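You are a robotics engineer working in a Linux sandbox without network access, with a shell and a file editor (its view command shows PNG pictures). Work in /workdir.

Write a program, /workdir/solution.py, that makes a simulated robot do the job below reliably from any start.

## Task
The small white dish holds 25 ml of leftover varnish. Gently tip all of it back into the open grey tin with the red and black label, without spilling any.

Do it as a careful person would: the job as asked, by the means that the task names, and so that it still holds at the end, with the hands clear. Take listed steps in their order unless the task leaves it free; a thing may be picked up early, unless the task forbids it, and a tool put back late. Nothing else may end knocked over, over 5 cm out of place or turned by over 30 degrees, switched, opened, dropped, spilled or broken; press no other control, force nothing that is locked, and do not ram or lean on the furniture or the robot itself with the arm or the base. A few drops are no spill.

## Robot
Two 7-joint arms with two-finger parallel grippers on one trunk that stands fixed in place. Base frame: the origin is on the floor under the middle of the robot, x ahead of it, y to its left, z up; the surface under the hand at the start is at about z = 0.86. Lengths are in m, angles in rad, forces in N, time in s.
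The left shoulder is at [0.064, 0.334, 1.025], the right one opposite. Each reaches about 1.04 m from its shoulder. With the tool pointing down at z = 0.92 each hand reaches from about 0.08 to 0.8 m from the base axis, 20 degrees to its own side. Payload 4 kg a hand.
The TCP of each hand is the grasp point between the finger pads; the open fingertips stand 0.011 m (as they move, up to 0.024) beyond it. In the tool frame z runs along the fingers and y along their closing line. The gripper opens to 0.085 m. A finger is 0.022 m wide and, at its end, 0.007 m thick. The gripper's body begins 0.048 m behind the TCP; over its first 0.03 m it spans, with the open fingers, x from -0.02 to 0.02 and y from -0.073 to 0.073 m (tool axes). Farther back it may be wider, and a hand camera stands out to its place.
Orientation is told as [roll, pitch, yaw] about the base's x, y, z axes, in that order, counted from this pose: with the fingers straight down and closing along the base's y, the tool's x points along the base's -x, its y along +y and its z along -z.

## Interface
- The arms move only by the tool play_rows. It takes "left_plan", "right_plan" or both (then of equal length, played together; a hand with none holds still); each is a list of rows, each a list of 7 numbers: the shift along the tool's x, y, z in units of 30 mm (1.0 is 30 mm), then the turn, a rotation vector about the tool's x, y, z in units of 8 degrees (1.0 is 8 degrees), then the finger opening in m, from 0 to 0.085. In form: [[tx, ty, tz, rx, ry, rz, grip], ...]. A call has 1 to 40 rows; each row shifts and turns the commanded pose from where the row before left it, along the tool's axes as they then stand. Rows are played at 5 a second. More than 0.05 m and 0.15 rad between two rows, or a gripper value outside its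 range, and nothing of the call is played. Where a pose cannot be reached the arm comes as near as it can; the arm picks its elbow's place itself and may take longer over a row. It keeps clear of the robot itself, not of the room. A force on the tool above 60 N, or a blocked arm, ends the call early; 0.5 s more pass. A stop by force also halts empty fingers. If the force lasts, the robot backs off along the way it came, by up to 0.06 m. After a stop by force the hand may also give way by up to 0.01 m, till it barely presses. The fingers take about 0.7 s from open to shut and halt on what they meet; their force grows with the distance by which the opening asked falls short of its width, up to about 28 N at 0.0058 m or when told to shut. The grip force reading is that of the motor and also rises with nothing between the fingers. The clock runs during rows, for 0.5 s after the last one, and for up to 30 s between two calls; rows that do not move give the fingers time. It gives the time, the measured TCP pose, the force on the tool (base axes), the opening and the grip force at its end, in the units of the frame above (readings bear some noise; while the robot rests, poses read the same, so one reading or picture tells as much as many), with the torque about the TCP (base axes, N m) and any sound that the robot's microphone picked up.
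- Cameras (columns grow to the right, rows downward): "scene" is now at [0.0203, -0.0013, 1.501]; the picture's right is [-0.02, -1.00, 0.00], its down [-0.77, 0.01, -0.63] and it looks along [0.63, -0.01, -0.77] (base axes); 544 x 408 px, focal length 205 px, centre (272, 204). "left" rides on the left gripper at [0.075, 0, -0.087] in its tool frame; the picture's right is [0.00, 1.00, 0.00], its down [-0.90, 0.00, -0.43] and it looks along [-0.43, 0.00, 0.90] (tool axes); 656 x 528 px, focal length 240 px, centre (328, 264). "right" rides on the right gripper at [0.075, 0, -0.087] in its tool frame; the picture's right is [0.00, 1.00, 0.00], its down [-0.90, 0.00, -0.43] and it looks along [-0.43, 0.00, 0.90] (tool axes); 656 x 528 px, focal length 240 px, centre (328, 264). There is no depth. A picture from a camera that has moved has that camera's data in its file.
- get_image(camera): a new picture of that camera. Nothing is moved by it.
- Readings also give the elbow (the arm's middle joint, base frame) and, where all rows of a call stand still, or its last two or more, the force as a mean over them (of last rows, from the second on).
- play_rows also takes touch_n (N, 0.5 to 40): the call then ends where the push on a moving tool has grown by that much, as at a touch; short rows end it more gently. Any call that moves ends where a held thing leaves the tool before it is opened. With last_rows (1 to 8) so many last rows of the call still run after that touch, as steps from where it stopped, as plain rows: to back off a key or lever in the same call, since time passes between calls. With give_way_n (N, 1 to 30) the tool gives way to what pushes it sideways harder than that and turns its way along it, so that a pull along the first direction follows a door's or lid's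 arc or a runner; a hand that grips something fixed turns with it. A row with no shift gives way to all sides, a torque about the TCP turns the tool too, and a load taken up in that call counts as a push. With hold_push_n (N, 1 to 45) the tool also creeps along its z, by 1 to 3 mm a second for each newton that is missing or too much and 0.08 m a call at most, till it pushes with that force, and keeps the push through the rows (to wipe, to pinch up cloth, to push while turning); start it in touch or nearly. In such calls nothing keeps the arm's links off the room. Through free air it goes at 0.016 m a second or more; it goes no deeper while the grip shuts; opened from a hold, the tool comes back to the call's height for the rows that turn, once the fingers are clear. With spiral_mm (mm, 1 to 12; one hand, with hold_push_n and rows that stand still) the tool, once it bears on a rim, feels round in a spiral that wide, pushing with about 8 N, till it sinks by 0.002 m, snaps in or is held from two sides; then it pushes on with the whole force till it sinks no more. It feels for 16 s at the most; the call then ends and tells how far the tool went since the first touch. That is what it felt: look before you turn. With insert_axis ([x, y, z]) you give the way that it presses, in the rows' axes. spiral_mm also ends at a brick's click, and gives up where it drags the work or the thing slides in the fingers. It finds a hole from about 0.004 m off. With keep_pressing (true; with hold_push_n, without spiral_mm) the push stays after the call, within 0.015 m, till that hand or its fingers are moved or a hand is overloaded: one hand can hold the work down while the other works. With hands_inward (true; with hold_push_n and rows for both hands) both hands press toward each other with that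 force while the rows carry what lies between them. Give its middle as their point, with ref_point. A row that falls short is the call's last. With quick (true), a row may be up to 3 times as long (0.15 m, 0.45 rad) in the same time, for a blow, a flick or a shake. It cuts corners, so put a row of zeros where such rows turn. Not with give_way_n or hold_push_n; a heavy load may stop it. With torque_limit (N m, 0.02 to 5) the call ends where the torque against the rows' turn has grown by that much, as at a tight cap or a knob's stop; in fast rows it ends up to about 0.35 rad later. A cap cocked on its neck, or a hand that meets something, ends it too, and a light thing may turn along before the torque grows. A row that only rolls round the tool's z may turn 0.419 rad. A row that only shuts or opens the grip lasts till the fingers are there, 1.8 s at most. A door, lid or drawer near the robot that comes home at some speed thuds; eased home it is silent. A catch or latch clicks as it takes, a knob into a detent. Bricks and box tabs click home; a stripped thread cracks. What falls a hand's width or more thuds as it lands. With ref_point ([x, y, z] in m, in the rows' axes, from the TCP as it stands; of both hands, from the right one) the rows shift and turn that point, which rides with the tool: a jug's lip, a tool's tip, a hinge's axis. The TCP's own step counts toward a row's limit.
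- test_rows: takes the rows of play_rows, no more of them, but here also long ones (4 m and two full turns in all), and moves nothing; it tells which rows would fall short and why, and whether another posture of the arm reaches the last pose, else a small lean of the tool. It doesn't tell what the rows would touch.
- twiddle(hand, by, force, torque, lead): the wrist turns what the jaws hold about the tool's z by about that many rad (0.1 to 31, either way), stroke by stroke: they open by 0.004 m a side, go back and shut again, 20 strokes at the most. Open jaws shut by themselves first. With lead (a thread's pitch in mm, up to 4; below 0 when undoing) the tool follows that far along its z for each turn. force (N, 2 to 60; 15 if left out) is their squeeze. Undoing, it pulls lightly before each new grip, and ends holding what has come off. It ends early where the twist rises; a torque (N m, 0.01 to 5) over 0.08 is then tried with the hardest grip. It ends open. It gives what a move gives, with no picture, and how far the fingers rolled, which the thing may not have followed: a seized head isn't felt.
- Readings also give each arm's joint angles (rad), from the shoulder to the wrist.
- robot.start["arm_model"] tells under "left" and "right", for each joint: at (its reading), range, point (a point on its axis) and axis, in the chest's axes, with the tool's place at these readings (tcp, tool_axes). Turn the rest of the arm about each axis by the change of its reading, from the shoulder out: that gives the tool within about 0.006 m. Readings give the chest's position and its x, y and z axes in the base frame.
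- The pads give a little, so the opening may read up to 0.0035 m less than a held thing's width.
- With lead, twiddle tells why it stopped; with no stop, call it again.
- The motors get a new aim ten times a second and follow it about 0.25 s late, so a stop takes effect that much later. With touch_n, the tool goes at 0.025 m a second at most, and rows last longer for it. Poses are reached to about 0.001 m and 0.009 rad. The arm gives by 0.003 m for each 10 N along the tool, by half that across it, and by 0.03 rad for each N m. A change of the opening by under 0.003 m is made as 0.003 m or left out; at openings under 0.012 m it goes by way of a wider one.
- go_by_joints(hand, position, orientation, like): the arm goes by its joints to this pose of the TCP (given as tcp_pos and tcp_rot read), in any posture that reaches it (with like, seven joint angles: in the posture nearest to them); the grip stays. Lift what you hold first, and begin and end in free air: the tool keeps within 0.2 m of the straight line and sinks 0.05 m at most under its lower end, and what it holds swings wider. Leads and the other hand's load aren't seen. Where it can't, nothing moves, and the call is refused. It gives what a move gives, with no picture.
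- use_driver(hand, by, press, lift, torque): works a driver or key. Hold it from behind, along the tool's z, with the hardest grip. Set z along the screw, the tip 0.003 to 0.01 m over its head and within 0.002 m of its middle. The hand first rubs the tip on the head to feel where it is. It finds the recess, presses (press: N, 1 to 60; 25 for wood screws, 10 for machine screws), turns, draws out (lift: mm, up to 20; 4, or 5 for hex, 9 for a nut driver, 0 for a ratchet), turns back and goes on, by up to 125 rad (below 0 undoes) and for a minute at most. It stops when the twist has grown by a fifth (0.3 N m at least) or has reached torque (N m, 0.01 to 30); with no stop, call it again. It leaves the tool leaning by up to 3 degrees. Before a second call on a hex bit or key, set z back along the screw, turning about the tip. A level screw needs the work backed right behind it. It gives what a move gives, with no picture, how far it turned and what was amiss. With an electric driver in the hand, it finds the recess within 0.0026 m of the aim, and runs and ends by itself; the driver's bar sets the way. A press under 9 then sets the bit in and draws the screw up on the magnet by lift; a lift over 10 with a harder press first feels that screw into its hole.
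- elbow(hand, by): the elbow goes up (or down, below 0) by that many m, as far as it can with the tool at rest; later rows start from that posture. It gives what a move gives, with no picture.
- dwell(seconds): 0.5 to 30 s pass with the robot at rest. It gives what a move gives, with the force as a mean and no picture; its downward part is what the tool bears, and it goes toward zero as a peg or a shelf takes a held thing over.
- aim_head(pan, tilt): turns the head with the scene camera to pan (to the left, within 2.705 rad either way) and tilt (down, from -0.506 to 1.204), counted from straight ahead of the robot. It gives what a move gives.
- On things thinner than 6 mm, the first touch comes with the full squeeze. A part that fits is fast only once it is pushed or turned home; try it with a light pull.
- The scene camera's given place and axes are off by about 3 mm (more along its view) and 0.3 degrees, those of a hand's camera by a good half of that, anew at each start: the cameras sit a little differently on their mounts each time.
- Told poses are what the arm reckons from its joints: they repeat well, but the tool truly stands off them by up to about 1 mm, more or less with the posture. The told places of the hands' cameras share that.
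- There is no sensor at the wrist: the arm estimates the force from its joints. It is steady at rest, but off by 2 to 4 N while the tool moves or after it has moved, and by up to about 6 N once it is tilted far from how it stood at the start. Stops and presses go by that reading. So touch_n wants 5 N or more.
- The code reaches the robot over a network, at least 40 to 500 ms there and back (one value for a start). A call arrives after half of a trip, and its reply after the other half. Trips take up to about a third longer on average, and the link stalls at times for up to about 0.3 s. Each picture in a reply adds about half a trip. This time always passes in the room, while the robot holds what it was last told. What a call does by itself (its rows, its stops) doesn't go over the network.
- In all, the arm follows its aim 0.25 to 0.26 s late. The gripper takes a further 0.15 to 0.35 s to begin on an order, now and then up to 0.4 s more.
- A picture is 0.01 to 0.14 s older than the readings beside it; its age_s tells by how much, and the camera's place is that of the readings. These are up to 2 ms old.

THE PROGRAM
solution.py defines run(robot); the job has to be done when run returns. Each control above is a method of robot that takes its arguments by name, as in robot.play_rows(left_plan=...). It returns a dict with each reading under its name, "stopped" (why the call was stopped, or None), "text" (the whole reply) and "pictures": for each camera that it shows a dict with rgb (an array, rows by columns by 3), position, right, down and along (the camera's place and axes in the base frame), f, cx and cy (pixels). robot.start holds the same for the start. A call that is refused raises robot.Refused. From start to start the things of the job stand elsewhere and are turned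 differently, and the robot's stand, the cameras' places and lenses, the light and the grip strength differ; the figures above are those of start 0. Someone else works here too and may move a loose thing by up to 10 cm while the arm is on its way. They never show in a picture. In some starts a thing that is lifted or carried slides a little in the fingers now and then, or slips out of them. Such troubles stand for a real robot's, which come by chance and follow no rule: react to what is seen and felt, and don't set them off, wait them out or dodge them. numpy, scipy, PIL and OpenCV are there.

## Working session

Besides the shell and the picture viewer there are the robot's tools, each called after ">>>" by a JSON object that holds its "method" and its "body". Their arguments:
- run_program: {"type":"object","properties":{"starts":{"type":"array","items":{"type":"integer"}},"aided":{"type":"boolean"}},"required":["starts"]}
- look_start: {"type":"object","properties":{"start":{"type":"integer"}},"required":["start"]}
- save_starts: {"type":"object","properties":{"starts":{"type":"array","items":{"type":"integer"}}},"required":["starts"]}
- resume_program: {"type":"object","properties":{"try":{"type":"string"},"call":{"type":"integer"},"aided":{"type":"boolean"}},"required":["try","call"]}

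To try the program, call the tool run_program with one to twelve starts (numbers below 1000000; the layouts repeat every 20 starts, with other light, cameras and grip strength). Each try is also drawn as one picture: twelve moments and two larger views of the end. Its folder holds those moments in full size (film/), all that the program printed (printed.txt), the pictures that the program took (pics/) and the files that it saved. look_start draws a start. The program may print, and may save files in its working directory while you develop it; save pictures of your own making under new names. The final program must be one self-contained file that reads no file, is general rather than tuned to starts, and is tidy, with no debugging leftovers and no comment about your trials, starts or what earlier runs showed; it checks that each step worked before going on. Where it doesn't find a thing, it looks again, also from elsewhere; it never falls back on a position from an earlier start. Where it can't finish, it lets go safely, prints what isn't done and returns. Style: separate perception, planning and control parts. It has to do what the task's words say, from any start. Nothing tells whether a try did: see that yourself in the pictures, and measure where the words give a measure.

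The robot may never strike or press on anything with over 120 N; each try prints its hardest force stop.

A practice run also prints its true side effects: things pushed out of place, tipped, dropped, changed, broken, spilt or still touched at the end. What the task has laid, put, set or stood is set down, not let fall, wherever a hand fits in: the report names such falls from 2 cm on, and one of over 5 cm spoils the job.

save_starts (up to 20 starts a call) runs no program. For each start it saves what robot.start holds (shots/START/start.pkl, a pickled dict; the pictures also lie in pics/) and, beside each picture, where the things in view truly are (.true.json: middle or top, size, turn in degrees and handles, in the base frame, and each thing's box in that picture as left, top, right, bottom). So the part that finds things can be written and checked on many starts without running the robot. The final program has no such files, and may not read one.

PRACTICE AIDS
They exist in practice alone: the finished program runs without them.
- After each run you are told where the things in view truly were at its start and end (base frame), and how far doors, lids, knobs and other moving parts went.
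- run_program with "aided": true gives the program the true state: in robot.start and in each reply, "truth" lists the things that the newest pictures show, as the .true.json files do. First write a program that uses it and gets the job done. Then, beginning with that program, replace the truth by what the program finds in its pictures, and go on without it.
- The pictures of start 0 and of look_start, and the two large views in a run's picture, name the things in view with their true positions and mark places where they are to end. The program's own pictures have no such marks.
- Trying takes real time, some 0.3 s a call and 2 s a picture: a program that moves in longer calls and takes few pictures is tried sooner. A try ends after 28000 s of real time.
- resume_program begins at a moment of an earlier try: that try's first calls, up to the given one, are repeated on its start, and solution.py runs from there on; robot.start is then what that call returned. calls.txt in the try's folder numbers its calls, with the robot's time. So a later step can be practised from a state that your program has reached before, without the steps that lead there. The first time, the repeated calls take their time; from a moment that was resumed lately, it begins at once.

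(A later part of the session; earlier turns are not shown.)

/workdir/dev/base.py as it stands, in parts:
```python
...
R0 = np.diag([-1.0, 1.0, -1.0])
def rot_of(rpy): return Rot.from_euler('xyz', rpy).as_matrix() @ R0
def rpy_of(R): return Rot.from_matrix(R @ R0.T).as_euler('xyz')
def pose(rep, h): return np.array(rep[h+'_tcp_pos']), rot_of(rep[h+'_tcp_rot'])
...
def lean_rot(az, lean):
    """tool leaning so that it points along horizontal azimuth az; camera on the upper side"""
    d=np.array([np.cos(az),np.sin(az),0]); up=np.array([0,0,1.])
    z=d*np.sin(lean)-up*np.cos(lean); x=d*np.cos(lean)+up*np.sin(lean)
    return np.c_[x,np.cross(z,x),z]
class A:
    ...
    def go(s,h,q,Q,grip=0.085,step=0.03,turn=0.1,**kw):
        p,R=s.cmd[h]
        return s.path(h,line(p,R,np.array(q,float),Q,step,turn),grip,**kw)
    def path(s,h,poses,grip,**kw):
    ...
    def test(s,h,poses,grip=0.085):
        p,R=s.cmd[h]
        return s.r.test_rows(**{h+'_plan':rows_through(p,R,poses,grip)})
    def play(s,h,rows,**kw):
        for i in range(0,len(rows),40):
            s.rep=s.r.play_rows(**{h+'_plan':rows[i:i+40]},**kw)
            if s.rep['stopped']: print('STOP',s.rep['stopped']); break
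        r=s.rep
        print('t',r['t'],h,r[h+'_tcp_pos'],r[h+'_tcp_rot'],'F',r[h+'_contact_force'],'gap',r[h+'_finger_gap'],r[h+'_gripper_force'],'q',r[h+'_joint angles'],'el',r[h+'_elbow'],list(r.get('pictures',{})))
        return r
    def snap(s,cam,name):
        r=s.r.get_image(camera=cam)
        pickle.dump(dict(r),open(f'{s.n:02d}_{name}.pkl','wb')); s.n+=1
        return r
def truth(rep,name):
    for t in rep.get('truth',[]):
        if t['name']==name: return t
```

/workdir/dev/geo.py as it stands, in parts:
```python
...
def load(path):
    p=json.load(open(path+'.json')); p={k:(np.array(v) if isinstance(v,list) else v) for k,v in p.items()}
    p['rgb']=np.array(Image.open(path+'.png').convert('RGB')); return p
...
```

View /workdir/runs/003_start0/film.png

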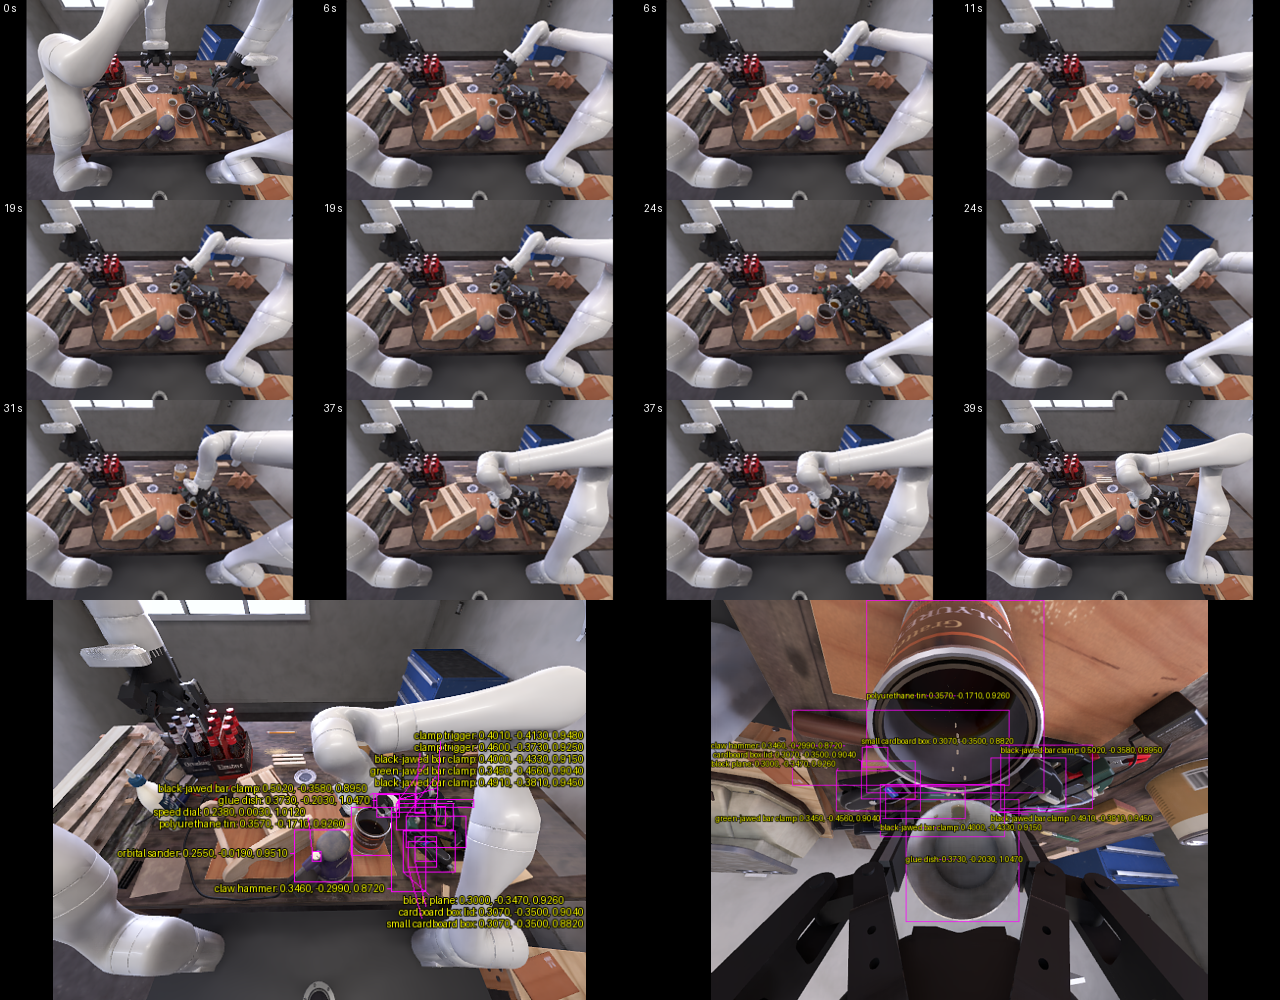

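```bash
cd /workdir; python3 - <<'EOF'
from PIL import Image
P='runs/003_start0/pics/'
W=Image.new('RGB',(1500,960))
for k,n in enumerate(['005','007','010','013','015','019','022','024','027','029']):
    W.paste(Image.open(P+n+'_right.png').crop((178,48,478,528)),(300*(k%5),480*(k//5)))
W.save('pics/a.png')
EOF
```

```text
(no output)
```

View /workdir/pics/a.png

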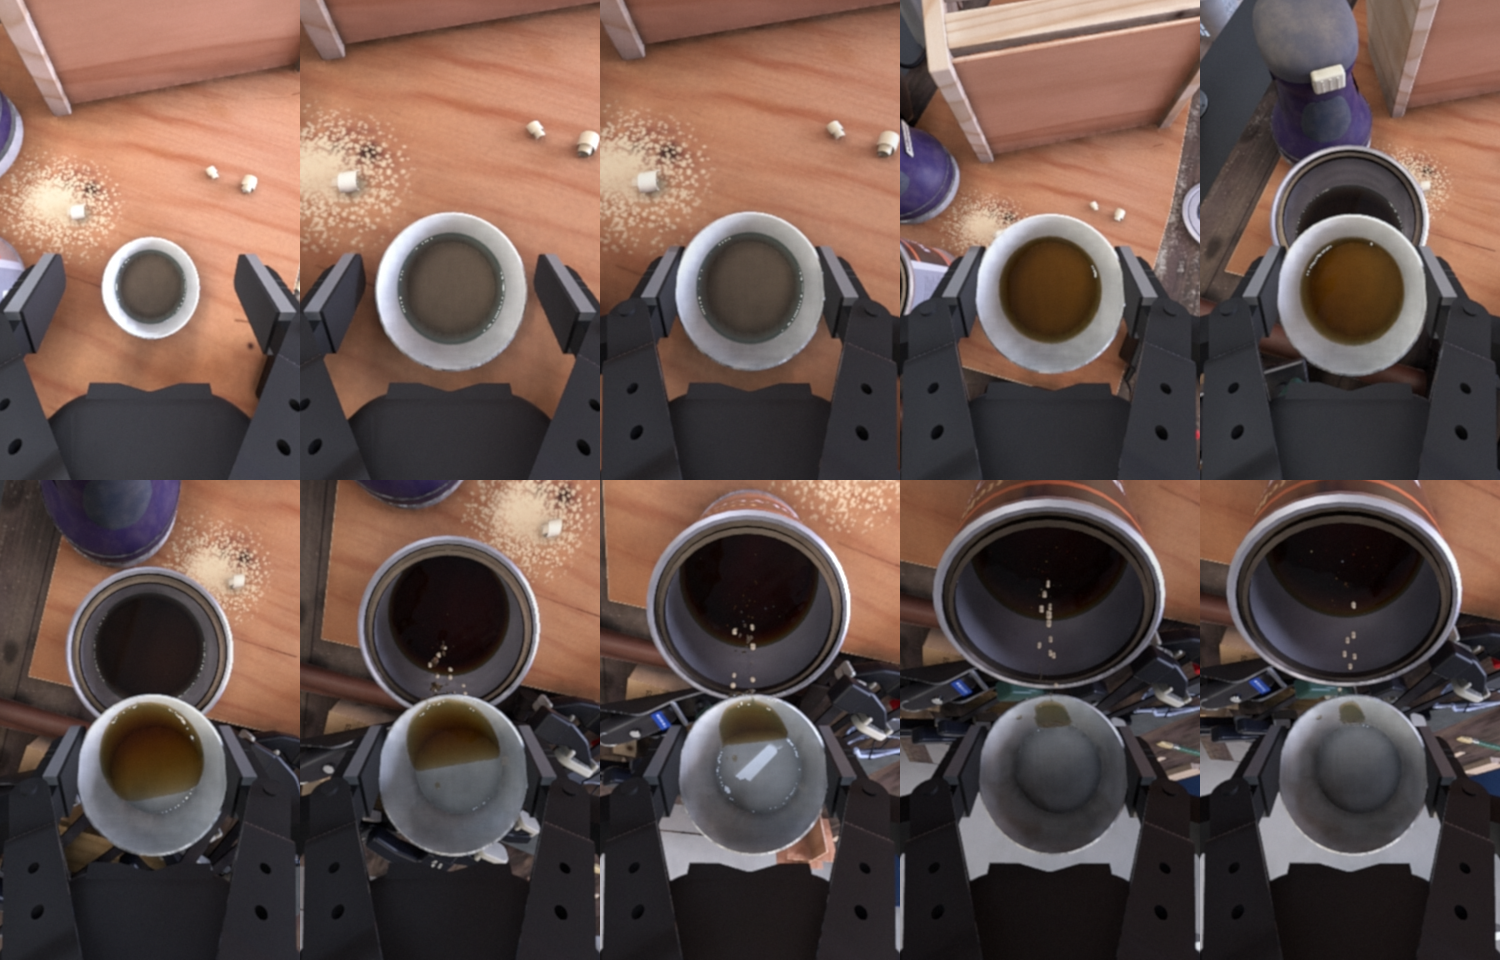

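```bash
cd /workdir; cat > dev/kin.py <<'EOF'
import numpy as np
from scipy.spatial.transform import Rotation as Rot
class Kin:
    def __init__(s, start, hand):
        m=start['arm_model'][hand]
        s.q0=np.array(m['at']); s.lim=np.array(m['range']); s.pt=np.array(m['point']); s.ax=np.array(m['axis']); s.ax/=np.linalg.norm(s.ax,axis=1)[:,None]
        s.tcp=np.array(m['tcp']); s.T=np.array(m['tool_axes']).T
        s.c=np.array(start['chest position']); s.C=np.array(start['chest axes']).T
    def fk(s,q):
        R=s.C.copy(); t=s.c.copy(); P=[];A=[]
        Rs=Rot.from_rotvec(s.ax*(q-s.q0)[:,None]).as_matrix()
        for i in range(7):
            P.append(R@s.pt[i]+t); A.append(R@s.ax[i])
            t=t+R@(s.pt[i]-Rs[i]@s.pt[i]); R=R@Rs[i]
        return R@s.tcp+t, R@s.T, np.array(P), np.array(A)
    def ik(s,q,p,R,it=30,bias=0.0):
        q=np.array(q,float); mid=s.lim.mean(1); half=(s.lim[:,1]-s.lim[:,0])/2
        for k in range(it):
            x,X,P,A=s.fk(q)
            e=np.r_[p-x,0.3*Rot.from_matrix(R@X.T).as_rotvec()]
            if np.linalg.norm(e)<2e-4 and (k>0 or not bias): break
            J=np.r_[np.cross(A,x-P).T,0.3*A.T]
            Ji=J.T@np.linalg.inv(J@J.T+1e-4*np.eye(6))
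            dq=Ji@e
            if bias and k==0: dq+=(np.eye(7)-Ji@J)@(-bias*((q-mid)/half)**5)
            dq*=min(1,0.3/np.abs(dq).max())
            q=np.clip(q+dq,s.lim[:,0],s.lim[:,1])
        return q,np.linalg.norm(e)
EOF
python3 - <<'EOF'
import sys,pickle; sys.path.insert(0,'dev')
from kin import *; from base import *
np.set_printoptions(precision=2,suppress=True,linewidth=160)
for i in range(20):
    s=pickle.load(open(f'shots/{i}/start.pkl','rb')); print(i,s['right_joint angles'],s['left_joint angles'])
s=pickle.load(open('shots/0/start.pkl','rb')); K=Kin(s,'right')
x,X,P,A=K.fk(np.array([3.06, -0.728, 1.546, 1.777, 0.906, 2.004, 0.291])); print(x,rpy_of(X),P[3])
lean=np.radians(42)
for tin in ([0.357,-0.171,0.986],[0.407,-0.121,0.986]):
  for azd in range(-180,180,20):
    az=np.radians(azd); d=np.array([np.cos(az),np.sin(az),0])
    lip_t=lean_rot(az,lean).T@(0.034*d+[0,0,0.003])
    q=np.array([2.5-np.pi,0.4,1.7-np.pi,1.68,0.4,1.42,2.26+ (az-np.pi if az>-2.2 else az+np.pi)])
    q,e=K.ik(q,np.array(tin)+[0,0,0.1],lean_rot(az,0),it=100)
    ths=list(np.arange(42,0,-6))+list(range(0,106,5)); Q=[];E=[]
    for th in ths:
        R=lean_rot(az,lean-np.radians(th)); p=np.array(tin)-0.012*d+[0,0,0.025]-R@lip_t
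        q,e=K.ik(q,p,R,bias=0.3); Q.append(q);E.append(e)
    Q=np.array(Q); print(azd,'err %.3f'%max(E),'min',Q.min(0),'max',Q.max(0), 'elbow',K.fk(q)[2][3])
EOF
```

```text
0 [1.826, -0.379, 1.15, 1.44, 0.358, 1.845, 2.538] [0.721, 0.567, 0.126, 0.59, -0.073, 1.986, 2.496]
1 [0.559, 0.005, 0.051, 1.374, -0.002, 1.763, 2.635] [0.641, 0.157, 0.007, 1.203, -0.002, 1.78, 2.51]
2 [0.489, -0.033, 0.014, 1.412, 0.0, 1.763, 2.669] [0.73, 0.253, 0.054, 0.986, -0.014, 1.901, 2.461]
3 [1.545, -0.276, 1.068, 1.363, 0.255, 1.904, 2.73] [0.714, 0.534, 0.145, 0.648, -0.079, 1.96, 2.522]
4 [0.56, 0.003, 0.054, 1.375, -0.002, 1.763, 2.635] [0.705, 0.253, -0.002, 1.084, 0.0, 1.806, 2.431]
5 [-0.967, 0.325, -1.634, 1.328, 0.335, 1.82, 2.557] [0.506, 0.129, -0.122, 1.241, 0.017, 1.775, 2.517]
6 [0.525, 0.03, -0.003, 1.347, 0.002, 1.763, 2.615] [0.543, 0.188, -0.127, 1.059, 0.024, 1.895, 2.482]
7 [-1.005, 0.377, -1.744, 1.346, 0.386, 1.843, 2.501] [0.616, 0.201, -0.07, 1.15, 0.014, 1.789, 2.461]
8 [-0.911, 0.312, -1.571, 1.312, 0.323, 1.815, 2.562] [0.735, 0.243, 0.047, 1.096, -0.012, 1.803, 2.45]
9 [1.674, -0.145, 1.021, 1.299, 0.134, 1.922, 2.524] [0.569, 0.457, -0.073, 0.78, 0.035, 1.902, 2.517]
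10 [1.543, -0.208, 0.853, 1.339, 0.168, 1.937, 2.501] [0.733, 0.258, 0.026, 1.075, -0.007, 1.808, 2.433]
11 [1.436, -0.168, 0.81, 1.328, 0.129, 1.925, 2.553] [0.567, 0.237, -0.178, 1.108, 0.042, 1.799, 2.41]
12 [0.773, -0.038, 0.291, 1.325, 0.012, 1.852, 2.665] [0.764, 0.291, 0.063, 0.96, -0.017, 1.892, 2.431]
13 [1.386, -0.194, 0.747, 1.29, 0.143, 1.99, 2.553] [0.583, 0.253, -0.176, 1.089, 0.045, 1.805, 2.398]
14 [-1.011, 0.337, -1.686, 1.34, 0.346, 1.826, 2.55] [0.754, 0.264, 0.052, 1.068, -0.014, 1.81, 2.436]
15 [0.531, -0.047, 0.065, 1.422, 0.003, 1.765, 2.674] [0.609, 0.216, -0.098, 1.131, 0.021, 1.794, 2.443]
16 [2.089, -0.29, 1.466, 1.358, 0.295, 1.805, 2.588] [0.681, 0.204, 0.016, 1.145, -0.003, 1.791, 2.473]
17 [1.337, -0.168, 0.735, 1.405, 0.117, 1.859, 2.569] [0.593, 0.155, -0.049, 1.206, 0.009, 1.778, 2.503]
18 [2.21, -0.546, 1.169, 1.375, 0.539, 1.944, 2.257] [0.541, 0.197, -0.161, 1.159, 0.033, 1.785, 2.45]
19 [0.51, -0.021, 0.024, 1.4, 0.0, 1.763, 2.658] [0.623, 0.218, -0.08, 1.127, 0.017, 1.794, 2.445]
[ 0.37 -0.19  1.05] [ 0.01 -0.59 -1.23] [ 0.34 -0.34  1.34]
-180 err 0.018 min [-1.22  0.03 -2.39  1.17  0.31  0.94  0.68] max [-0.18  0.98 -1.14  2.53  1.52  1.96  2.24] elbow [ 0.05 -0.34  1.45]
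-160 err 0.115 min [-1.46  0.38 -2.51  1.09  0.36  0.72  0.9 ] max [ 0.03  0.95 -0.99  2.53  1.88  2.04  2.54] elbow [ 0.08 -0.49  1.41]
-140 err 0.111 min [-1.41  0.5  -2.29  1.1   0.41  0.55  1.49] max [ 0.24  0.9  -0.79  2.53  2.02  2.04  2.86] elbow [ 0.09 -0.63  1.31]
-120 err 0.018 min [-0.32 -0.19 -1.2   1.21 -1.34  0.75 -3.05] max [ 0.64  0.73  0.89  2.53  0.38  1.96 -0.66] elbow [ 0.06 -0.34  1.45]
-100 err 0.000 min [-0.34 -0.02 -1.26  1.36 -1.12  1.05 -2.88] max [ 0.62  0.67  0.27  2.31  0.51  1.88 -0.61] elbow [ 0.14 -0.35  1.44]
-80 err 0.000 min [-0.44  0.08 -1.32  1.55 -0.89  1.18 -2.76] max [ 0.63  0.59 -0.17  2.04  0.65  1.79 -0.68] elbow [ 0.19 -0.4   1.42]
-60 err 0.000 min [-0.56  0.13 -1.37  1.77 -0.61  1.24 -2.66] max [ 0.61  0.58 -0.54  1.79  0.77  1.68 -0.83] elbow [ 0.25 -0.46  1.38]
-40 err 0.000 min [-0.52  0.11 -1.43  1.54 -0.33  1.21 -2.53] max [ 0.51  0.8  -0.84  2.    0.87  1.66 -0.99] elbow [ 0.32 -0.48  1.32]
-20 err 0.000 min [-0.92 -0.12 -2.01  1.33 -0.05  0.99 -2.01] max [-0.39  1.03 -1.16  2.23  0.78  1.88 -1.15] elbow [ 0.39 -0.48  1.25]
0 err 0.033 min [-1.28  0.2  -2.54  1.17  0.02  0.97 -1.98] max [-0.15  1.03 -1.04  2.43  1.07  2.04 -0.92] elbow [ 0.41 -0.39  1.24]
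20 err 0.114 min [-1.65  0.25 -2.69  1.05  0.03  0.69 -1.48] max [ 0.21  0.92 -0.5   2.53  1.14  2.04 -0.41] elbow [ 0.39 -0.27  1.28]
40 err 0.107 min [-1.77  0.29 -2.38  1.09  0.09  0.44 -0.49] max [0.68 0.85 0.22 2.53 0.82 2.04 0.27] elbow [ 0.31 -0.13  1.3 ]
60 err 0.041 min [-1.59  0.26 -2.09  1.22  0.25  0.56 -0.04] max [0.9  0.8  0.33 2.39 0.5  2.04 0.53] elbow [ 0.25 -0.09  1.31]
80 err 0.008 min [-1.39  0.29 -1.85  1.38  0.27  0.79  0.2 ] max [ 0.82  0.87 -0.12  2.19  0.61  2.04  0.87] elbow [ 0.25 -0.13  1.34]
100 err 0.000 min [-1.17  0.32 -1.65  1.58  0.21  1.05  0.35] max [ 0.7   0.9  -0.54  1.96  0.77  2.03  1.26] elbow [ 0.26 -0.17  1.35]
120 err 0.000 min [-0.91  0.3  -1.49  1.72  0.18  1.3   0.41] max [ 0.72  0.91 -0.67  1.82  0.92  1.91  1.55] elbow [ 0.23 -0.18  1.38]
140 err 0.000 min [-0.65  0.21 -1.39  1.5   0.19  1.28  0.45] max [ 0.68  0.93 -0.84  2.07  1.06  1.78  1.79] elbow [ 0.21 -0.22  1.4 ]
160 err 0.000 min [-0.87 -0.41 -1.86  1.31  0.23  0.85  0.92] max [-0.41  0.96 -1.22  2.32  1.03  1.78  2.01] elbow [-0.07 -0.22  1.41]
-180 err 0.021 min [-0.29  0.05 -1.21  0.83  0.27  0.76  0.69] max [ 0.26  1.04 -0.95  2.4   1.59  2.04  2.33] elbow [ 0.16 -0.31  1.43]
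-160 err 0.080 min [-0.78 -0.4  -1.21  0.67  0.08 -0.42  2.45] max [ 0.33  1.   -0.46  2.53  0.57  2.04  2.86] elbow [-0.07 -0.22  1.41]
-140 err 0.096 min [-2.13  0.09 -2.36  0.65  0.29 -0.58  2.27] max [ 0.49  1.   -0.38  2.53  1.18  2.04  3.05] elbow [ 0.03 -0.35  1.44]
-120 err 0.029 min [-0.03 -0.04 -0.97  0.83 -1.6   0.69 -3.05] max [ 0.8   0.9   0.64  2.47  0.41  2.04 -0.69] elbow [ 0.1  -0.32  1.44]
-100 err 0.000 min [-0.17  0.11 -1.13  1.04 -1.25  0.98 -2.83] max [ 0.71  0.82  0.02  2.21  0.54  2.01 -0.72] elbow [ 0.17 -0.35  1.43]
-80 err 0.000 min [-0.44  0.23 -1.17  1.28 -0.92  1.15 -2.64] max [ 0.72  0.72 -0.36  1.92  0.69  1.87 -0.84] elbow [ 0.23 -0.42  1.4 ]
-60 err 0.000 min [-0.5   0.31 -1.21  1.55 -0.57  1.27 -2.54] max [ 0.7   0.71 -0.59  1.62  0.82  1.72 -1.03] elbow [ 0.3  -0.47  1.35]
-40 err 0.000 min [-0.39  0.31 -1.24  1.33 -0.29  1.29 -2.43] max [ 0.61  0.93 -0.79  1.81  0.93  1.67 -1.15] elbow [ 0.37 -0.46  1.28]
-20 err 0.000 min [-0.25  0.23 -1.27  1.06 -0.12  1.16 -2.26] max [ 0.43  1.06 -0.97  2.07  1.03  1.97 -1.1 ] elbow [ 0.42 -0.4   1.24]
0 err 0.117 min [-0.6  -0.29 -1.42  0.77  0.    0.48 -1.36] max [ 0.05  1.14 -0.9   2.28  0.59  2.04 -0.89] elbow [ 0.44 -0.32  1.21]
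20 err 0.366 min [-1.57  0.14 -2.44  0.03  0.03  0.49 -1.5 ] max [ 0.47  1.35 -0.38  2.43  1.22  2.04 -0.38] elbow [ 0.43 -0.15  1.12]
40 err 0.376 min [-1.62  0.27 -2.16  0.03 -0.04  0.22 -0.35] max [0.64 1.29 0.38 2.43 0.65 2.04 0.38] elbow [ 0.39 -0.1   1.14]
60 err 0.139 min [-1.32  0.34 -1.83  0.76  0.06  0.41  0.01] max [1.   1.08 0.83 2.3  0.52 2.04 0.89] elbow [ 0.27 -0.02  1.22]
80 err 0.018 min [-1.14  0.42 -1.67  1.07  0.28  0.7   0.29] max [1.06 0.89 0.42 2.09 0.64 2.04 0.84] elbow [ 0.23 -0.05  1.29]
100 err 0.001 min [-0.94  0.46 -1.53  1.31  0.22  1.    0.52] max [ 0.85  0.89 -0.3   1.83  0.82  2.04  1.21] elbow [ 0.26 -0.12  1.33]
120 err 0.000 min [-0.71  0.45 -1.39  1.57  0.19  1.31  0.58] max [ 0.82  0.94 -0.49  1.59  0.98  1.9   1.5 ] elbow [ 0.24 -0.15  1.36]
140 err 0.000 min [-0.46  0.37 -1.26  1.3   0.2   1.37  0.6 ] max [ 0.76  0.98 -0.65  1.88  1.15  1.74  1.75] elbow [ 0.22 -0.19  1.39]
160 err 0.000 min [-0.26  0.25 -1.21  1.05  0.24  1.18  0.63] max [ 0.61  1.03 -0.84  2.15  1.33  1.87  2.  ] elbow [ 0.2  -0.24  1.41]
```

```bash
cd /workdir; cat dev/base.py > solution.py; cat >> solution.py <<'EOF'
def ease(n):
    s=np.arange(1,n+1)/n
    return s-np.sin(2*np.pi*s)/(2*np.pi)*0.8
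def run(robot):
    a=A(robot)
    def log(tag,r=None):
        r=r or a.rep
        d=truth(r,'glue dish'); t=truth(r,'polyurethane tin')
        rel=None
        if d:
            p,R=pose(a.rep,'right'); rel=np.round(R.T@(np.array(d['centre'])-p),4)
        print('##',tag,a.rep['t'],d and (d['centre'],d['yaw'],d['tilt']),rel,t and t['centre'],a.rep['right_finger_gap'],a.rep['right_gripper_force'],a.rep['stopped'])
        return d,t
    log('start')
    a.go('left',[0.42,0.38,1.25],rot_of([0,0,0.7]))
    log('parked')
    a.rep=robot.go_by_joints(hand='right',position=[0.47,-0.26,1.18],orientation=[0,0,0],like=[0.0,0.4,-0.4,1.2,0.2,1.7,2.6])
    a.cmd['right']=pose(a.rep,'right'); print(a.rep['text'])
    log('s0',a.snap('right','s0'))
    for k,p in enumerate([(0.47,-0.19,1.18),(0.47,-0.12,1.18),(0.47,-0.04,1.18),(0.54,-0.08,1.18),(0.54,-0.18,1.18)]):
        a.go('right',p,R0); d,t=log('s',a.snap('right',f's{k+1}'))
    dish=np.array(d['centre']); dish[2]=0.897
    tin=np.array(t['centre']); tin[2]=0.986
    az=np.radians(110); lean=np.radians(42); azp=np.radians(-60)
    Q=lean_rot(az,lean)
    a.go('right',dish+[0,0,0.18],Q)
    d,t=log('high',a.snap('right','high')); dish[:2]=d['centre'][:2]
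    a.go('right',dish+[0,0,0.06],Q)
    d,t=log('pre',a.snap('right','pre')); dish[:2]=d['centre'][:2]
    a.go('right',dish+[0,0,0.06],Q)
    g=dish+[0,0,-0.003]
    a.go('right',g,Q,step=0.01,touch_n=8)
    log('at',a.snap('right','at'))
    G=0.0
    r=a.play('right',[[0,0,0,0,0,0,G]]*1); log('grip')
    for k in range(2):
        a.go('right',g+[0,0,0.01*(k+1)],Q,grip=G,step=0.003); log('lift')
    a.snap('right','lift')
    a.path('right',[(g+[0,0,0.02+0.16*s],Q) for s in ease(14)],G); log('up',a.snap('right','up'))
    if a.rep['right_finger_gap']<0.05: print('LOST'); return
    d0=np.array([np.cos(az),np.sin(az),0]); dp=np.array([np.cos(azp),np.sin(azp),0])
    lip_t=Q.T@(dish+0.034*d0-g)
    def pp(th):
        R=lean_rot(azp,lean-th)
        h=0.022+0.025*max(0,np.cos(th))
        return tin-0.008*dp+[0,0,h]-R@lip_t, R
    p0=g+[0,0,0.18]; p1=pp(0)[0]; p1[2]=p0[2]
    P=[(p0+(p1-p0)*s,lean_rot(az+(azp-az)*s,lean)) for s in ease(48)]
    for k in range(4):
        a.path('right',P[12*k:12*k+12],G); log('carry')
    d,t=log('over',a.snap('right','over')); tin[:2]=t['centre'][:2]
    if a.rep['right_finger_gap']<0.05: print('LOST'); return
    a.go('right',*pp(0),grip=G,step=0.008)
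    print(a.test('right',[pp(np.radians(t)) for t in range(5,115,5)],G)['text'])
    t0=0
    for t1 in (24,48,72,102):
        a.path('right',[pp(np.radians(t)) for t in np.arange(t0+1.5,t1+0.1,1.5)],G)
        log(f'p{t1}',a.snap('right',f'p{t1}'))
        t0=t1
    a.rep=robot.dwell(seconds=4)
    log('drain',a.snap('right','drain'))
    a.path('right',[pp(np.radians(t)) for t in np.arange(t0-3,-0.1,-3)],G)
    log('back',a.snap('right','back'))
    a.go('right',*P[-1],grip=G,step=0.02)
    a.path('right',P[::-1][1::2],G); log('carry')
    a.go('right',g+[0,0,0.02],Q,grip=G,step=0.02); log('down')
    a.go('right',g+[0,0,-0.004],Q,grip=G,step=0.003,touch_n=6); log('touch')
    a.play('right',[[0,0,0,0,0,0,0.085]]); log('open')
    a.go('right',g+[0,0,0.15],Q,step=0.02)
    log('end',a.snap('right','end'))
EOF
```

```text
(no output)
```

>>> {"method": "run_program", "body": {"starts": [0,3,6], "aided": true}}

```text
start 0: the program crashed; ended at 82 s after 47 calls; force stops 0; side effects: glue dish is still touched; picture: runs/004_start0/film.png
truly, at the start (base frame, m): glue dish middle [0.499, -0.11, 0.881], turned 115.0 degrees; polyurethane tin middle [0.357, -0.171, 0.926], turned -137.0 degrees; sander switch middle [0.307, -0.079, 0.999], slid to -0.004 (shut -0.004, open 0.004); clamp trigger middle [0.401, -0.413, 0.948], turned to -0.0 degrees (shut 0.0, open 22.0); green-jawed bar clamp middle [0.345, -0.456, 0.904], turned 70.0 degrees; clamp release lever middle [0.435, -0.406, 0.948], turned to -0.0 degrees (shut 0.0, open 14.0); speed dial middle [0.238, 0.003, 1.012], turned to 100.0 degrees (shut 0.0, open 200.0); block plane middle [0.3, -0.347, 0.926], turned 33.0 degrees; clamp trigger middle [0.313, -0.429, 0.942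], turned to -0.0 degrees (shut 0.0, open 22.0); black-jawed bar clamp middle [0.4, -0.433, 0.915], turned 60.0 degrees; sliding jaw middle [0.439, -0.443, 0.953], slid to -0.0 (shut -0.04, open 0.15); clamp release lever middle [0.346, -0.432, 0.931], turned to -0.0 degrees (shut 0.0, open 14.0); cardboard box lid middle [0.307, -0.35, 0.904], turned to -0.0 degrees (shut 0.0, open 150.0); clamp trigger middle [0.46, -0.373, 0.925], turned to -0.0 degrees (shut 0.0, open 22.0); black-jawed bar clamp middle [0.491, -0.381, 0.945], turned 79.0 degrees; beer caddy middle [0.392, 0.206, 0.942], turned 32.0 degrees
truly, at the end (base frame, m): glue dish middle [0.335, -0.134, 1.063], turned -58.0 degrees; polyurethane tin middle [0.357, -0.171, 0.926], turned -137.0 degrees; sander switch middle [0.307, -0.079, 0.999], slid to -0.004 (shut -0.004, open 0.004); orbital sander middle [0.255, -0.019, 0.951], turned 128.0 degrees; glue cap middle [0.447, 0.522, 1.097], turned 28.0 degrees; wood shaving middle [0.418, -0.074, 0.871], turned 120.0 degrees; sanding pad middle [0.275, -0.045, 0.872], turned to 0.0 degrees (shut 0.0, open 360.0); claw hammer middle [0.346, -0.299, 0.872], turned 4.0 degrees; black-jawed bar clamp middle [0.491, -0.381, 0.945], turned 79.0 degrees; green-jawed bar clamp middle [0.345, -0.456, 0.904], turned 70.0 degrees; block plane middle [0.3, -0.347, 0.926], turned 33.0 degrees; black-jawed bar clamp middle [0.4, -0.433, 0.915], turned 60.0 degrees; dust box middle [0.209, 0.04, 0.912], turned 128.0 degrees; cardboard box lid middle [0.307, -0.35, 0.904], turned to -0.0 degrees (shut 0.0, open 150.0); small cardboard box middle [0.307, -0.35, 0.882], turned 86.0 degrees; black-jawed bar clamp middle [0.502, -0.358, 0.895], turned 79.0 degrees
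truly, parts that move: sander switch slides from -4 (shut) to 4 (open) mm: -4 at the start, -4 to -4 on the way, -4 at the end; clamp trigger turns from 0 (shut) to 22 (open) degrees: -0 at the start, -0 to -0 on the way, -0 at the end; clamp release lever turns from 0 (shut) to 14 (open) degrees: -0 at the start, -0 to -0 on the way, -0 at the end; speed dial turns from 0 (shut) to 200 (open) degrees: 100 at the start, 100 to 100 on the way, 100 at the end; clamp trigger turns from 0 (shut) to 22 (open) degrees: -0 at the start, -0 to -0 on the way, -0 at the end; sliding jaw slides from -40 (shut) to 150 (open) mm: -0 at the start, -0 to -0 on the way, 0 at the end; clamp release lever turns from 0 (shut) to 14 (open) degrees: -0 at the start, -0 to -0 on the way, -0 at the end; cardboard box lid turns from 0 (shut) to 150 (open) degrees: -0 at the start, -0 to -0 on the way, -0 at the end
57, -0.171, 0.926] 0.0664 26.7 None
t 58.9 right [0.3402, -0.1434, 1.049] [-0.002, -0.103, 2.093] F [1.3, 1.0, -1.1] gap 0.0664 26.7 q [-1.714, -0.201, -1.957, 1.749, -0.293, 1.353, -1.229] el [0.0589, -0.239, 1.4359] []
   err 0.0014 0.003
## p48 58.9 ([0.335, -0.134, 1.041], -57.0, 47) [-0.0099 -0.0002  0.0091] [0.357, -0.171, 0.926] 0.0664 26.7 None
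t 62.9 right [0.3456, -0.1534, 1.0489] [0.006, -0.525, 2.084] F [1.4, 1.4, 1.6] gap 0.0664 26.4 q [-2.246, -0.328, -2.044, 1.766, -0.663, 1.628, -0.721] el [0.1371, -0.2112, 1.4212] []
   err 0.0021 0.009
## p72 62.9 ([0.339, -0.142, 1.045], -54.0, 71) [-0.0094  0.0001  0.01  ] [0.357, -0.171, 0.926] 0.0664 26.4 None
t 67.7 right [0.3546, -0.168, 1.0436] [0.01, -1.049, 2.082] F [0.9, 1.0, 1.1] gap 0.0664 26.4 q [-2.768, -0.625, -2.239, 1.77, -0.864, 2.039, -0.3] el [0.2869, -0.2241, 1.3629] []
   err 0.0018 0.006
## p102 67.7 ([0.348, -0.157, 1.047], 110.0, 101) [-0.0093  0.0003  0.0094] [0.357, -0.171, 0.926] 0.0664 26.4 None
## drain 72.5 ([0.348, -0.157, 1.047], 110.0, 101) [-0.0091  0.0003  0.0094] [0.357, -0.171, 0.926] 0.0664 26.6 None
t 80.1 right [0.3347, -0.1348, 1.0319] [0.005, 0.731, 2.096] F [0.4, -1.3, -0.9] gap 0.0664 26.9 q [-1.264, -0.614, -1.899, 1.731, 0.15, 1.312, -1.759] el [-0.028, -0.0978, 1.365] []
   err 0.0023 0.005
## back 80.1 ([0.334, -0.134, 1.019], -58.0, 1) [-0.0094  0.0002  0.0089] [0.357, -0.171, 0.926] 0.0664 26.9 None
t 81.6 right [0.3351, -0.1345, 1.0758] [0.005, 0.73, 2.096] F [-0.7, -1.5, -1.6] gap 0.0664 26.9 q [-1.246, -0.557, -1.873, 1.644, 0.195, 1.426, -1.733] el [-0.0251, -0.1191, 1.3788] []
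   err 0.002 0.005
Traceback (most recent call last):
  File "solution.py", line 117, in run
    a.path('right',P[::-1][1::2],G); log('carry')
    ~~~~~~^^^^^^^^^^^^^^^^^^^^^^^^^
  File "solution.py", line 29, in path
    r=s.play(h,rows_through(p,R,poses,grip),**kw)
  File "solution.py", line 41, in play
    s.rep=s.r.play_rows(**{h+'_plan':rows[i:i+40]},**kw)
          ~~~~~~~~~~~~~^^^^^^^^^^^^^^^^^^^^^^^^^^^^^^^^^
Refused: row 9 steps farther than a row can; nothing moved

start 3: the program crashed; ended at 79 s after 47 calls; force stops 0; side effects: glue dish is still touched; picture: runs/004_start3/film.png
truly, at the start (base frame, m): glue dish middle [0.503, -0.131, 0.881], turned 35.0 degrees; polyurethane tin middle [0.357, -0.171, 0.926], turned -137.0 degrees; sander switch middle [0.307, -0.079, 0.999], slid to -0.004 (shut -0.004, open 0.004); speed dial middle [0.238, 0.003, 1.012], turned to 100.0 degrees (shut 0.0, open 200.0); beer caddy middle [0.392, 0.206, 0.942], turned 32.0 degrees; clamp trigger middle [0.401, -0.413, 0.948], turned to -0.0 degrees (shut 0.0, open 22.0); green-jawed bar clamp middle [0.345, -0.456, 0.904], turned 70.0 degrees; clamp trigger middle [0.313, -0.429, 0.942], turned to -0.0 degrees (shut 0.0, open 22.0); clamp release lever middle [0.435, -0.406, 0.948], turned to -0.0 degrees (shut 0.0, open 14.0); block plane middle [0.3, -0.347, 0.926], turned 33.0 degrees; clamp release lever middle [0.346, -0.432, 0.931], turned to -0.0 degrees (shut 0.0, open 14.0); sliding jaw middle [0.439, -0.443, 0.953], slid to -0.0 (shut -0.04, open 0.15); orbital sander middle [0.255, -0.019, 0.951], turned 128.0 degrees; black-jawed bar clamp middle [0.4, -0.433, 0.915], turned 60.0 degrees; cardboard box lid middle [0.307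, -0.35, 0.904], turned to -0.0 degrees (shut 0.0, open 150.0); clamp trigger middle [0.46, -0.373, 0.925], turned to -0.0 degrees (shut 0.0, open 22.0)
truly, at the end (base frame, m): glue dish middle [0.331, -0.135, 1.053], turned -140.0 degrees; polyurethane tin middle [0.357, -0.171, 0.926], turned -137.0 degrees; sander switch middle [0.307, -0.079, 0.999], slid to -0.004 (shut -0.004, open 0.004); orbital sander middle [0.255, -0.019, 0.951], turned 128.0 degrees; wood shaving middle [0.418, -0.074, 0.871], turned 120.0 degrees; sanding pad middle [0.275, -0.045, 0.872], turned to 0.0 degrees (shut 0.0, open 360.0); claw hammer middle [0.346, -0.299, 0.872], turned 4.0 degrees; black-jawed bar clamp middle [0.491, -0.384, 0.945], turned 79.0 degrees; green-jawed bar clamp middle [0.345, -0.456, 0.904], turned 70.0 degrees; block plane middle [0.3, -0.347, 0.926], turned 33.0 degrees; black-jawed bar clamp middle [0.4, -0.433, 0.915], turned 60.0 degrees; cardboard box lid middle [0.307, -0.35, 0.904], turned to -0.0 degrees (shut 0.0, open 150.0); dust box middle [0.209, 0.04, 0.912], turned 128.0 degrees; small cardboard box middle [0.307, -0.35, 0.882], turned 86.0 degrees; black-jawed bar clamp middle [0.502, -0.359, 0.895], turned 79.0 degrees; plywood work board middle [0.424, 0.05, 0.863], turned 90.0 degrees
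truly, parts that move: sander switch slides from -4 (shut) to 4 (open) mm: -4 at the start, -4 to -4 on the way, -4 at the end; speed dial turns from 0 (shut) to 200 (open) degrees: 100 at the start, 100 to 100 on the way, 100 at the end; clamp trigger turns from 0 (shut) to 22 (open) degrees: -0 at the start, -0 to -0 on the way, -0 at the end; clamp trigger turns from 0 (shut) to 22 (open) degrees: -0 at the start, -0 to -0 on the way, -0 at the end; clamp release lever turns from 0 (shut) to 14 (open) degrees: -0 at the start, -0 to -0 on the way, -0 at the end; clamp release lever turns from 0 (shut) to 14 (open) degrees: -0 at the start, -0 to -0 on the way, -0 at the end; sliding jaw slides from -40 (shut) to 150 (open) mm: -0 at the start, -0 to -0 on the way, 0 at the end; cardboard box lid turns from 0 (shut) to 150 (open) degrees: -0 at the start, -0 to -0 on the way, -0 at the end
0145] [0.357, -0.171, 0.926] 0.064 29.9 None
t 56.3 right [0.3408, -0.1439, 1.0494] [-0.004, -0.117, 2.096] F [-0.6, 0.1, -0.4] gap 0.064 29.9 q [-1.712, -0.211, -1.93, 1.749, -0.316, 1.361, -1.194] el [0.059, -0.2351, 1.4351] []
   err 0.0021 0.013
## p48 56.3 ([0.329, -0.129, 1.037], -131.0, 38) [-0.0172  0.0028  0.0145] [0.357, -0.171, 0.926] 0.064 29.9 None
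t 60.2 right [0.3464, -0.1548, 1.0485] [-0.005, -0.536, 2.099] F [-0.1, 1.3, 0.1] gap 0.064 29.9 q [-2.253, -0.339, -2.03, 1.766, -0.675, 1.644, -0.688] el [0.1409, -0.208, 1.42] []
   err 0.0027 0.013
## p72 60.2 ([0.332, -0.137, 1.045], -131.0, 61) [-0.0177  0.0035  0.0145] [0.357, -0.171, 0.926] 0.064 29.9 None
t 65.1 right [0.3557, -0.1698, 1.0433] [-0.009, -1.059, 2.102] F [0.7, -0.5, -0.6] gap 0.064 29.8 q [-2.775, -0.637, -2.236, 1.768, -0.866, 2.051, -0.276] el [0.2919, -0.2239, 1.36] []
   err 0.0027 0.013
## p102 65.1 ([0.342, -0.153, 1.051], -136.0, 90) [-0.0172  0.0034  0.0149] [0.357, -0.171, 0.926] 0.064 29.8 None
## drain 69.7 ([0.342, -0.153, 1.051], -136.0, 90) [-0.017   0.0033  0.0148] [0.357, -0.171, 0.926] 0.064 29.7 None
t 77.3 right [0.3359, -0.1361, 1.0315] [0.0, 0.721, 2.094] F [-1.8, 1.3, 1.2] gap 0.064 29.7 q [-1.267, -0.6, -1.902, 1.738, 0.154, 1.304, -1.763] el [-0.026, -0.1029, 1.369] []
   err 0.0021 0.012
## back 77.3 ([0.331, -0.134, 1.01], -140.0, 18) [-0.0174  0.0032  0.0133] [0.357, -0.171, 0.926] 0.064 29.7 None
t 78.6 right [0.3362, -0.1367, 1.0754] [0.0, 0.719, 2.094] F [-1.0, 0.3, 1.3] gap 0.064 29.8 q [-1.243, -0.546, -1.868, 1.653, 0.195, 1.415, -1.731] el [-0.025, -0.1229, 1.3811] []
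   err 0.0025 0.014
Traceback (most recent call last):
  File "solution.py", line 117, in run
    a.path('right',P[::-1][1::2],G); log('carry')
    ~~~~~~^^^^^^^^^^^^^^^^^^^^^^^^^
  File "solution.py", line 29, in path
    r=s.play(h,rows_through(p,R,poses,grip),**kw)
  File "solution.py", line 41, in play
    s.rep=s.r.play_rows(**{h+'_plan':rows[i:i+40]},**kw)
          ~~~~~~~~~~~~~^^^^^^^^^^^^^^^^^^^^^^^^^^^^^^^^^
Refused: row 9 steps farther than a row can; nothing moved

start 6: the program crashed; ended at 75 s after 47 calls; force stops 0; side effects: glue dish is still touched; picture: runs/004_start6/film.png
truly, at the start (base frame, m): glue dish middle [0.483, -0.012, 0.881], turned 2.0 degrees; polyurethane tin middle [0.357, -0.121, 0.926], turned -137.0 degrees; sander switch middle [0.307, -0.03, 0.999], slid to -0.004 (shut -0.004, open 0.004); speed dial middle [0.238, 0.053, 1.012], turned to 100.0 degrees (shut 0.0, open 200.0); green-jawed bar clamp middle [0.345, -0.406, 0.904], turned 70.0 degrees; block plane middle [0.3, -0.297, 0.926], turned 33.0 degrees; beer caddy middle [0.392, 0.256, 0.942], turned 32.0 degrees; black-jawed bar clamp middle [0.49, -0.331, 0.945], turned 79.0 degrees; orbital sander middle [0.255, 0.031, 0.951], turned 128.0 degrees; black-jawed bar clamp middle [0.4, -0.383, 0.915], turned 60.0 degrees; cardboard box lid middle [0.307, -0.3, 0.904], turned to -0.0 degrees (shut 0.0, open 150.0); clamp trigger middle [0.401, -0.363, 0.948], turned to -0.0 degrees (shut 0.0, open 22.0); clamp release lever middle [0.435, -0.357, 0.948], turned to -0.0 degrees (shut 0.0, open 14.0); clamp trigger middle [0.313, -0.379, 0.942], turned to -0.0 degrees (shut 0.0, open 22.0); claw hammer middle [0.346, -0.249, 0.872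], turned 4.0 degrees; clamp trigger middle [0.46, -0.323, 0.925], turned to -0.0 degrees (shut 0.0, open 22.0)
truly, at the end (base frame, m): glue dish middle [0.336, -0.083, 1.062], turned -168.0 degrees; polyurethane tin middle [0.357, -0.121, 0.926], turned -137.0 degrees; sander switch middle [0.307, -0.03, 0.999], slid to -0.004 (shut -0.004, open 0.004); orbital sander middle [0.255, 0.031, 0.951], turned 128.0 degrees; speed dial middle [0.238, 0.053, 1.012], turned to 100.0 degrees (shut 0.0, open 200.0); wood shaving middle [0.418, -0.025, 0.871], turned 120.0 degrees; sanding pad middle [0.275, 0.005, 0.872], turned to 0.0 degrees (shut 0.0, open 360.0); claw hammer middle [0.346, -0.249, 0.872], turned 4.0 degrees; black-jawed bar clamp middle [0.491, -0.331, 0.945], turned 79.0 degrees; green-jawed bar clamp middle [0.345, -0.406, 0.904], turned 70.0 degrees; black-jawed bar clamp middle [0.4, -0.383, 0.915], turned 60.0 degrees; block plane middle [0.3, -0.297, 0.926], turned 33.0 degrees; dust box middle [0.209, 0.09, 0.912], turned 128.0 degrees; cardboard box lid middle [0.307, -0.3, 0.904], turned to -0.0 degrees (shut 0.0, open 150.0); small cardboard box middle [0.307, -0.3, 0.882], turned 86.0 degrees; black-jawed bar clamp middle [0.502, -0.309, 0.895], turned 79.0 degrees
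truly, parts that move: sander switch slides from -4 (shut) to 4 (open) mm: -4 at the start, -4 to -4 on the way, -4 at the end; speed dial turns from 0 (shut) to 200 (open) degrees: 100 at the start, 100 to 100 on the way, 100 at the end; cardboard box lid turns from 0 (shut) to 150 (open) degrees: -0 at the start, -0 to -0 on the way, -0 at the end; clamp trigger turns from 0 (shut) to 22 (open) degrees: -0 at the start, -0 to -0 on the way, -0 at the end; clamp release lever turns from 0 (shut) to 14 (open) degrees: -0 at the start, -0 to -0 on the way, -0 at the end; clamp trigger turns from 0 (shut) to 22 (open) degrees: -0 at the start, -0 to -0 on the way, -0 at the end; clamp trigger turns from 0 (shut) to 22 (open) degrees: -0 at the start, -0 to -0 on the way, -0 at the end; clamp release lever turns from 0 (shut) to 14 (open) degrees: -0 at the start, -0 to -0 on the way, -0 at the end
0.0097] [0.357, -0.121, 0.926] 0.0669 43.9 None
t 53.6 right [0.3412, -0.0919, 1.0482] [0.002, -0.101, 2.093] F [0.1, -1.4, -0.6] gap 0.0669 44.0 q [0.529, 0.152, -0.101, 1.693, -0.089, 1.29, -1.655] el [0.117, -0.3029, 1.441] []
   err 0.0009 0.004
## p48 53.6 ([0.336, -0.084, 1.04], -162.0, 48) [-0.0086  0.0005  0.0091] [0.357, -0.121, 0.926] 0.0669 44.0 None
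t 57.4 right [0.3467, -0.1022, 1.0478] [-0.002, -0.527, 2.091] F [0.2, -0.3, -0.1] gap 0.0669 43.8 q [0.23, 0.204, -0.017, 1.763, -0.515, 1.358, -1.141] el [0.1441, -0.3161, 1.4368] []
   err 0.0008 0.006
## p72 57.4 ([0.341, -0.092, 1.044], -155.0, 72) [-0.0082 -0.0001  0.0092] [0.357, -0.121, 0.926] 0.0669 43.8 None
t 62.0 right [0.3553, -0.1165, 1.0424] [0.004, -1.051, 2.086] F [-1.5, -0.2, -0.8] gap 0.0669 43.5 q [-0.056, 0.468, -0.01, 1.81, -0.819, 1.6, -0.702] el [0.2491, -0.346, 1.4] []
   err 0.0013 0.007
## p102 62.0 ([0.35, -0.106, 1.045], -146.0, 102) [-0.0081 -0.0006  0.0089] [0.357, -0.121, 0.926] 0.0669 43.5 None
## drain 66.7 ([0.35, -0.106, 1.045], -146.0, 102) [-0.008  -0.0005  0.009 ] [0.357, -0.121, 0.926] 0.0669 43.8 None
t 74.1 right [0.3366, -0.0828, 1.0307] [0.002, 0.733, 2.091] F [-1.9, -0.9, 2.7] gap 0.0669 44.0 q [1.082, 0.454, -0.147, 1.595, 0.595, 1.63, -2.412] el [0.1509, -0.17, 1.4031] []
   err 0.002 0.005
## back 74.1 ([0.336, -0.083, 1.018], -168.0, 1) [-0.0086  0.0006  0.0094] [0.357, -0.121, 0.926] 0.0669 44.0 None
t 75.3 right [0.3363, -0.0836, 1.0749] [0.002, 0.731, 2.089] F [-1.3, -1.7, 3.3] gap 0.0669 43.4 q [1.084, 0.41, -0.143, 1.51, 0.595, 1.735, -2.339] el [0.1431, -0.185, 1.411] []
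   err 0.0014 0.007
Traceback (most recent call last):
  File "solution.py", line 117, in run
    a.path('right',P[::-1][1::2],G); log('carry')
    ~~~~~~^^^^^^^^^^^^^^^^^^^^^^^^^
  File "solution.py", line 29, in path
    r=s.play(h,rows_through(p,R,poses,grip),**kw)
  File "solution.py", line 41, in play
    s.rep=s.r.play_rows(**{h+'_plan':rows[i:i+40]},**kw)
          ~~~~~~~~~~~~~^^^^^^^^^^^^^^^^^^^^^^^^^^^^^^^^^
Refused: row 9 steps farther than a row can; nothing moved
```

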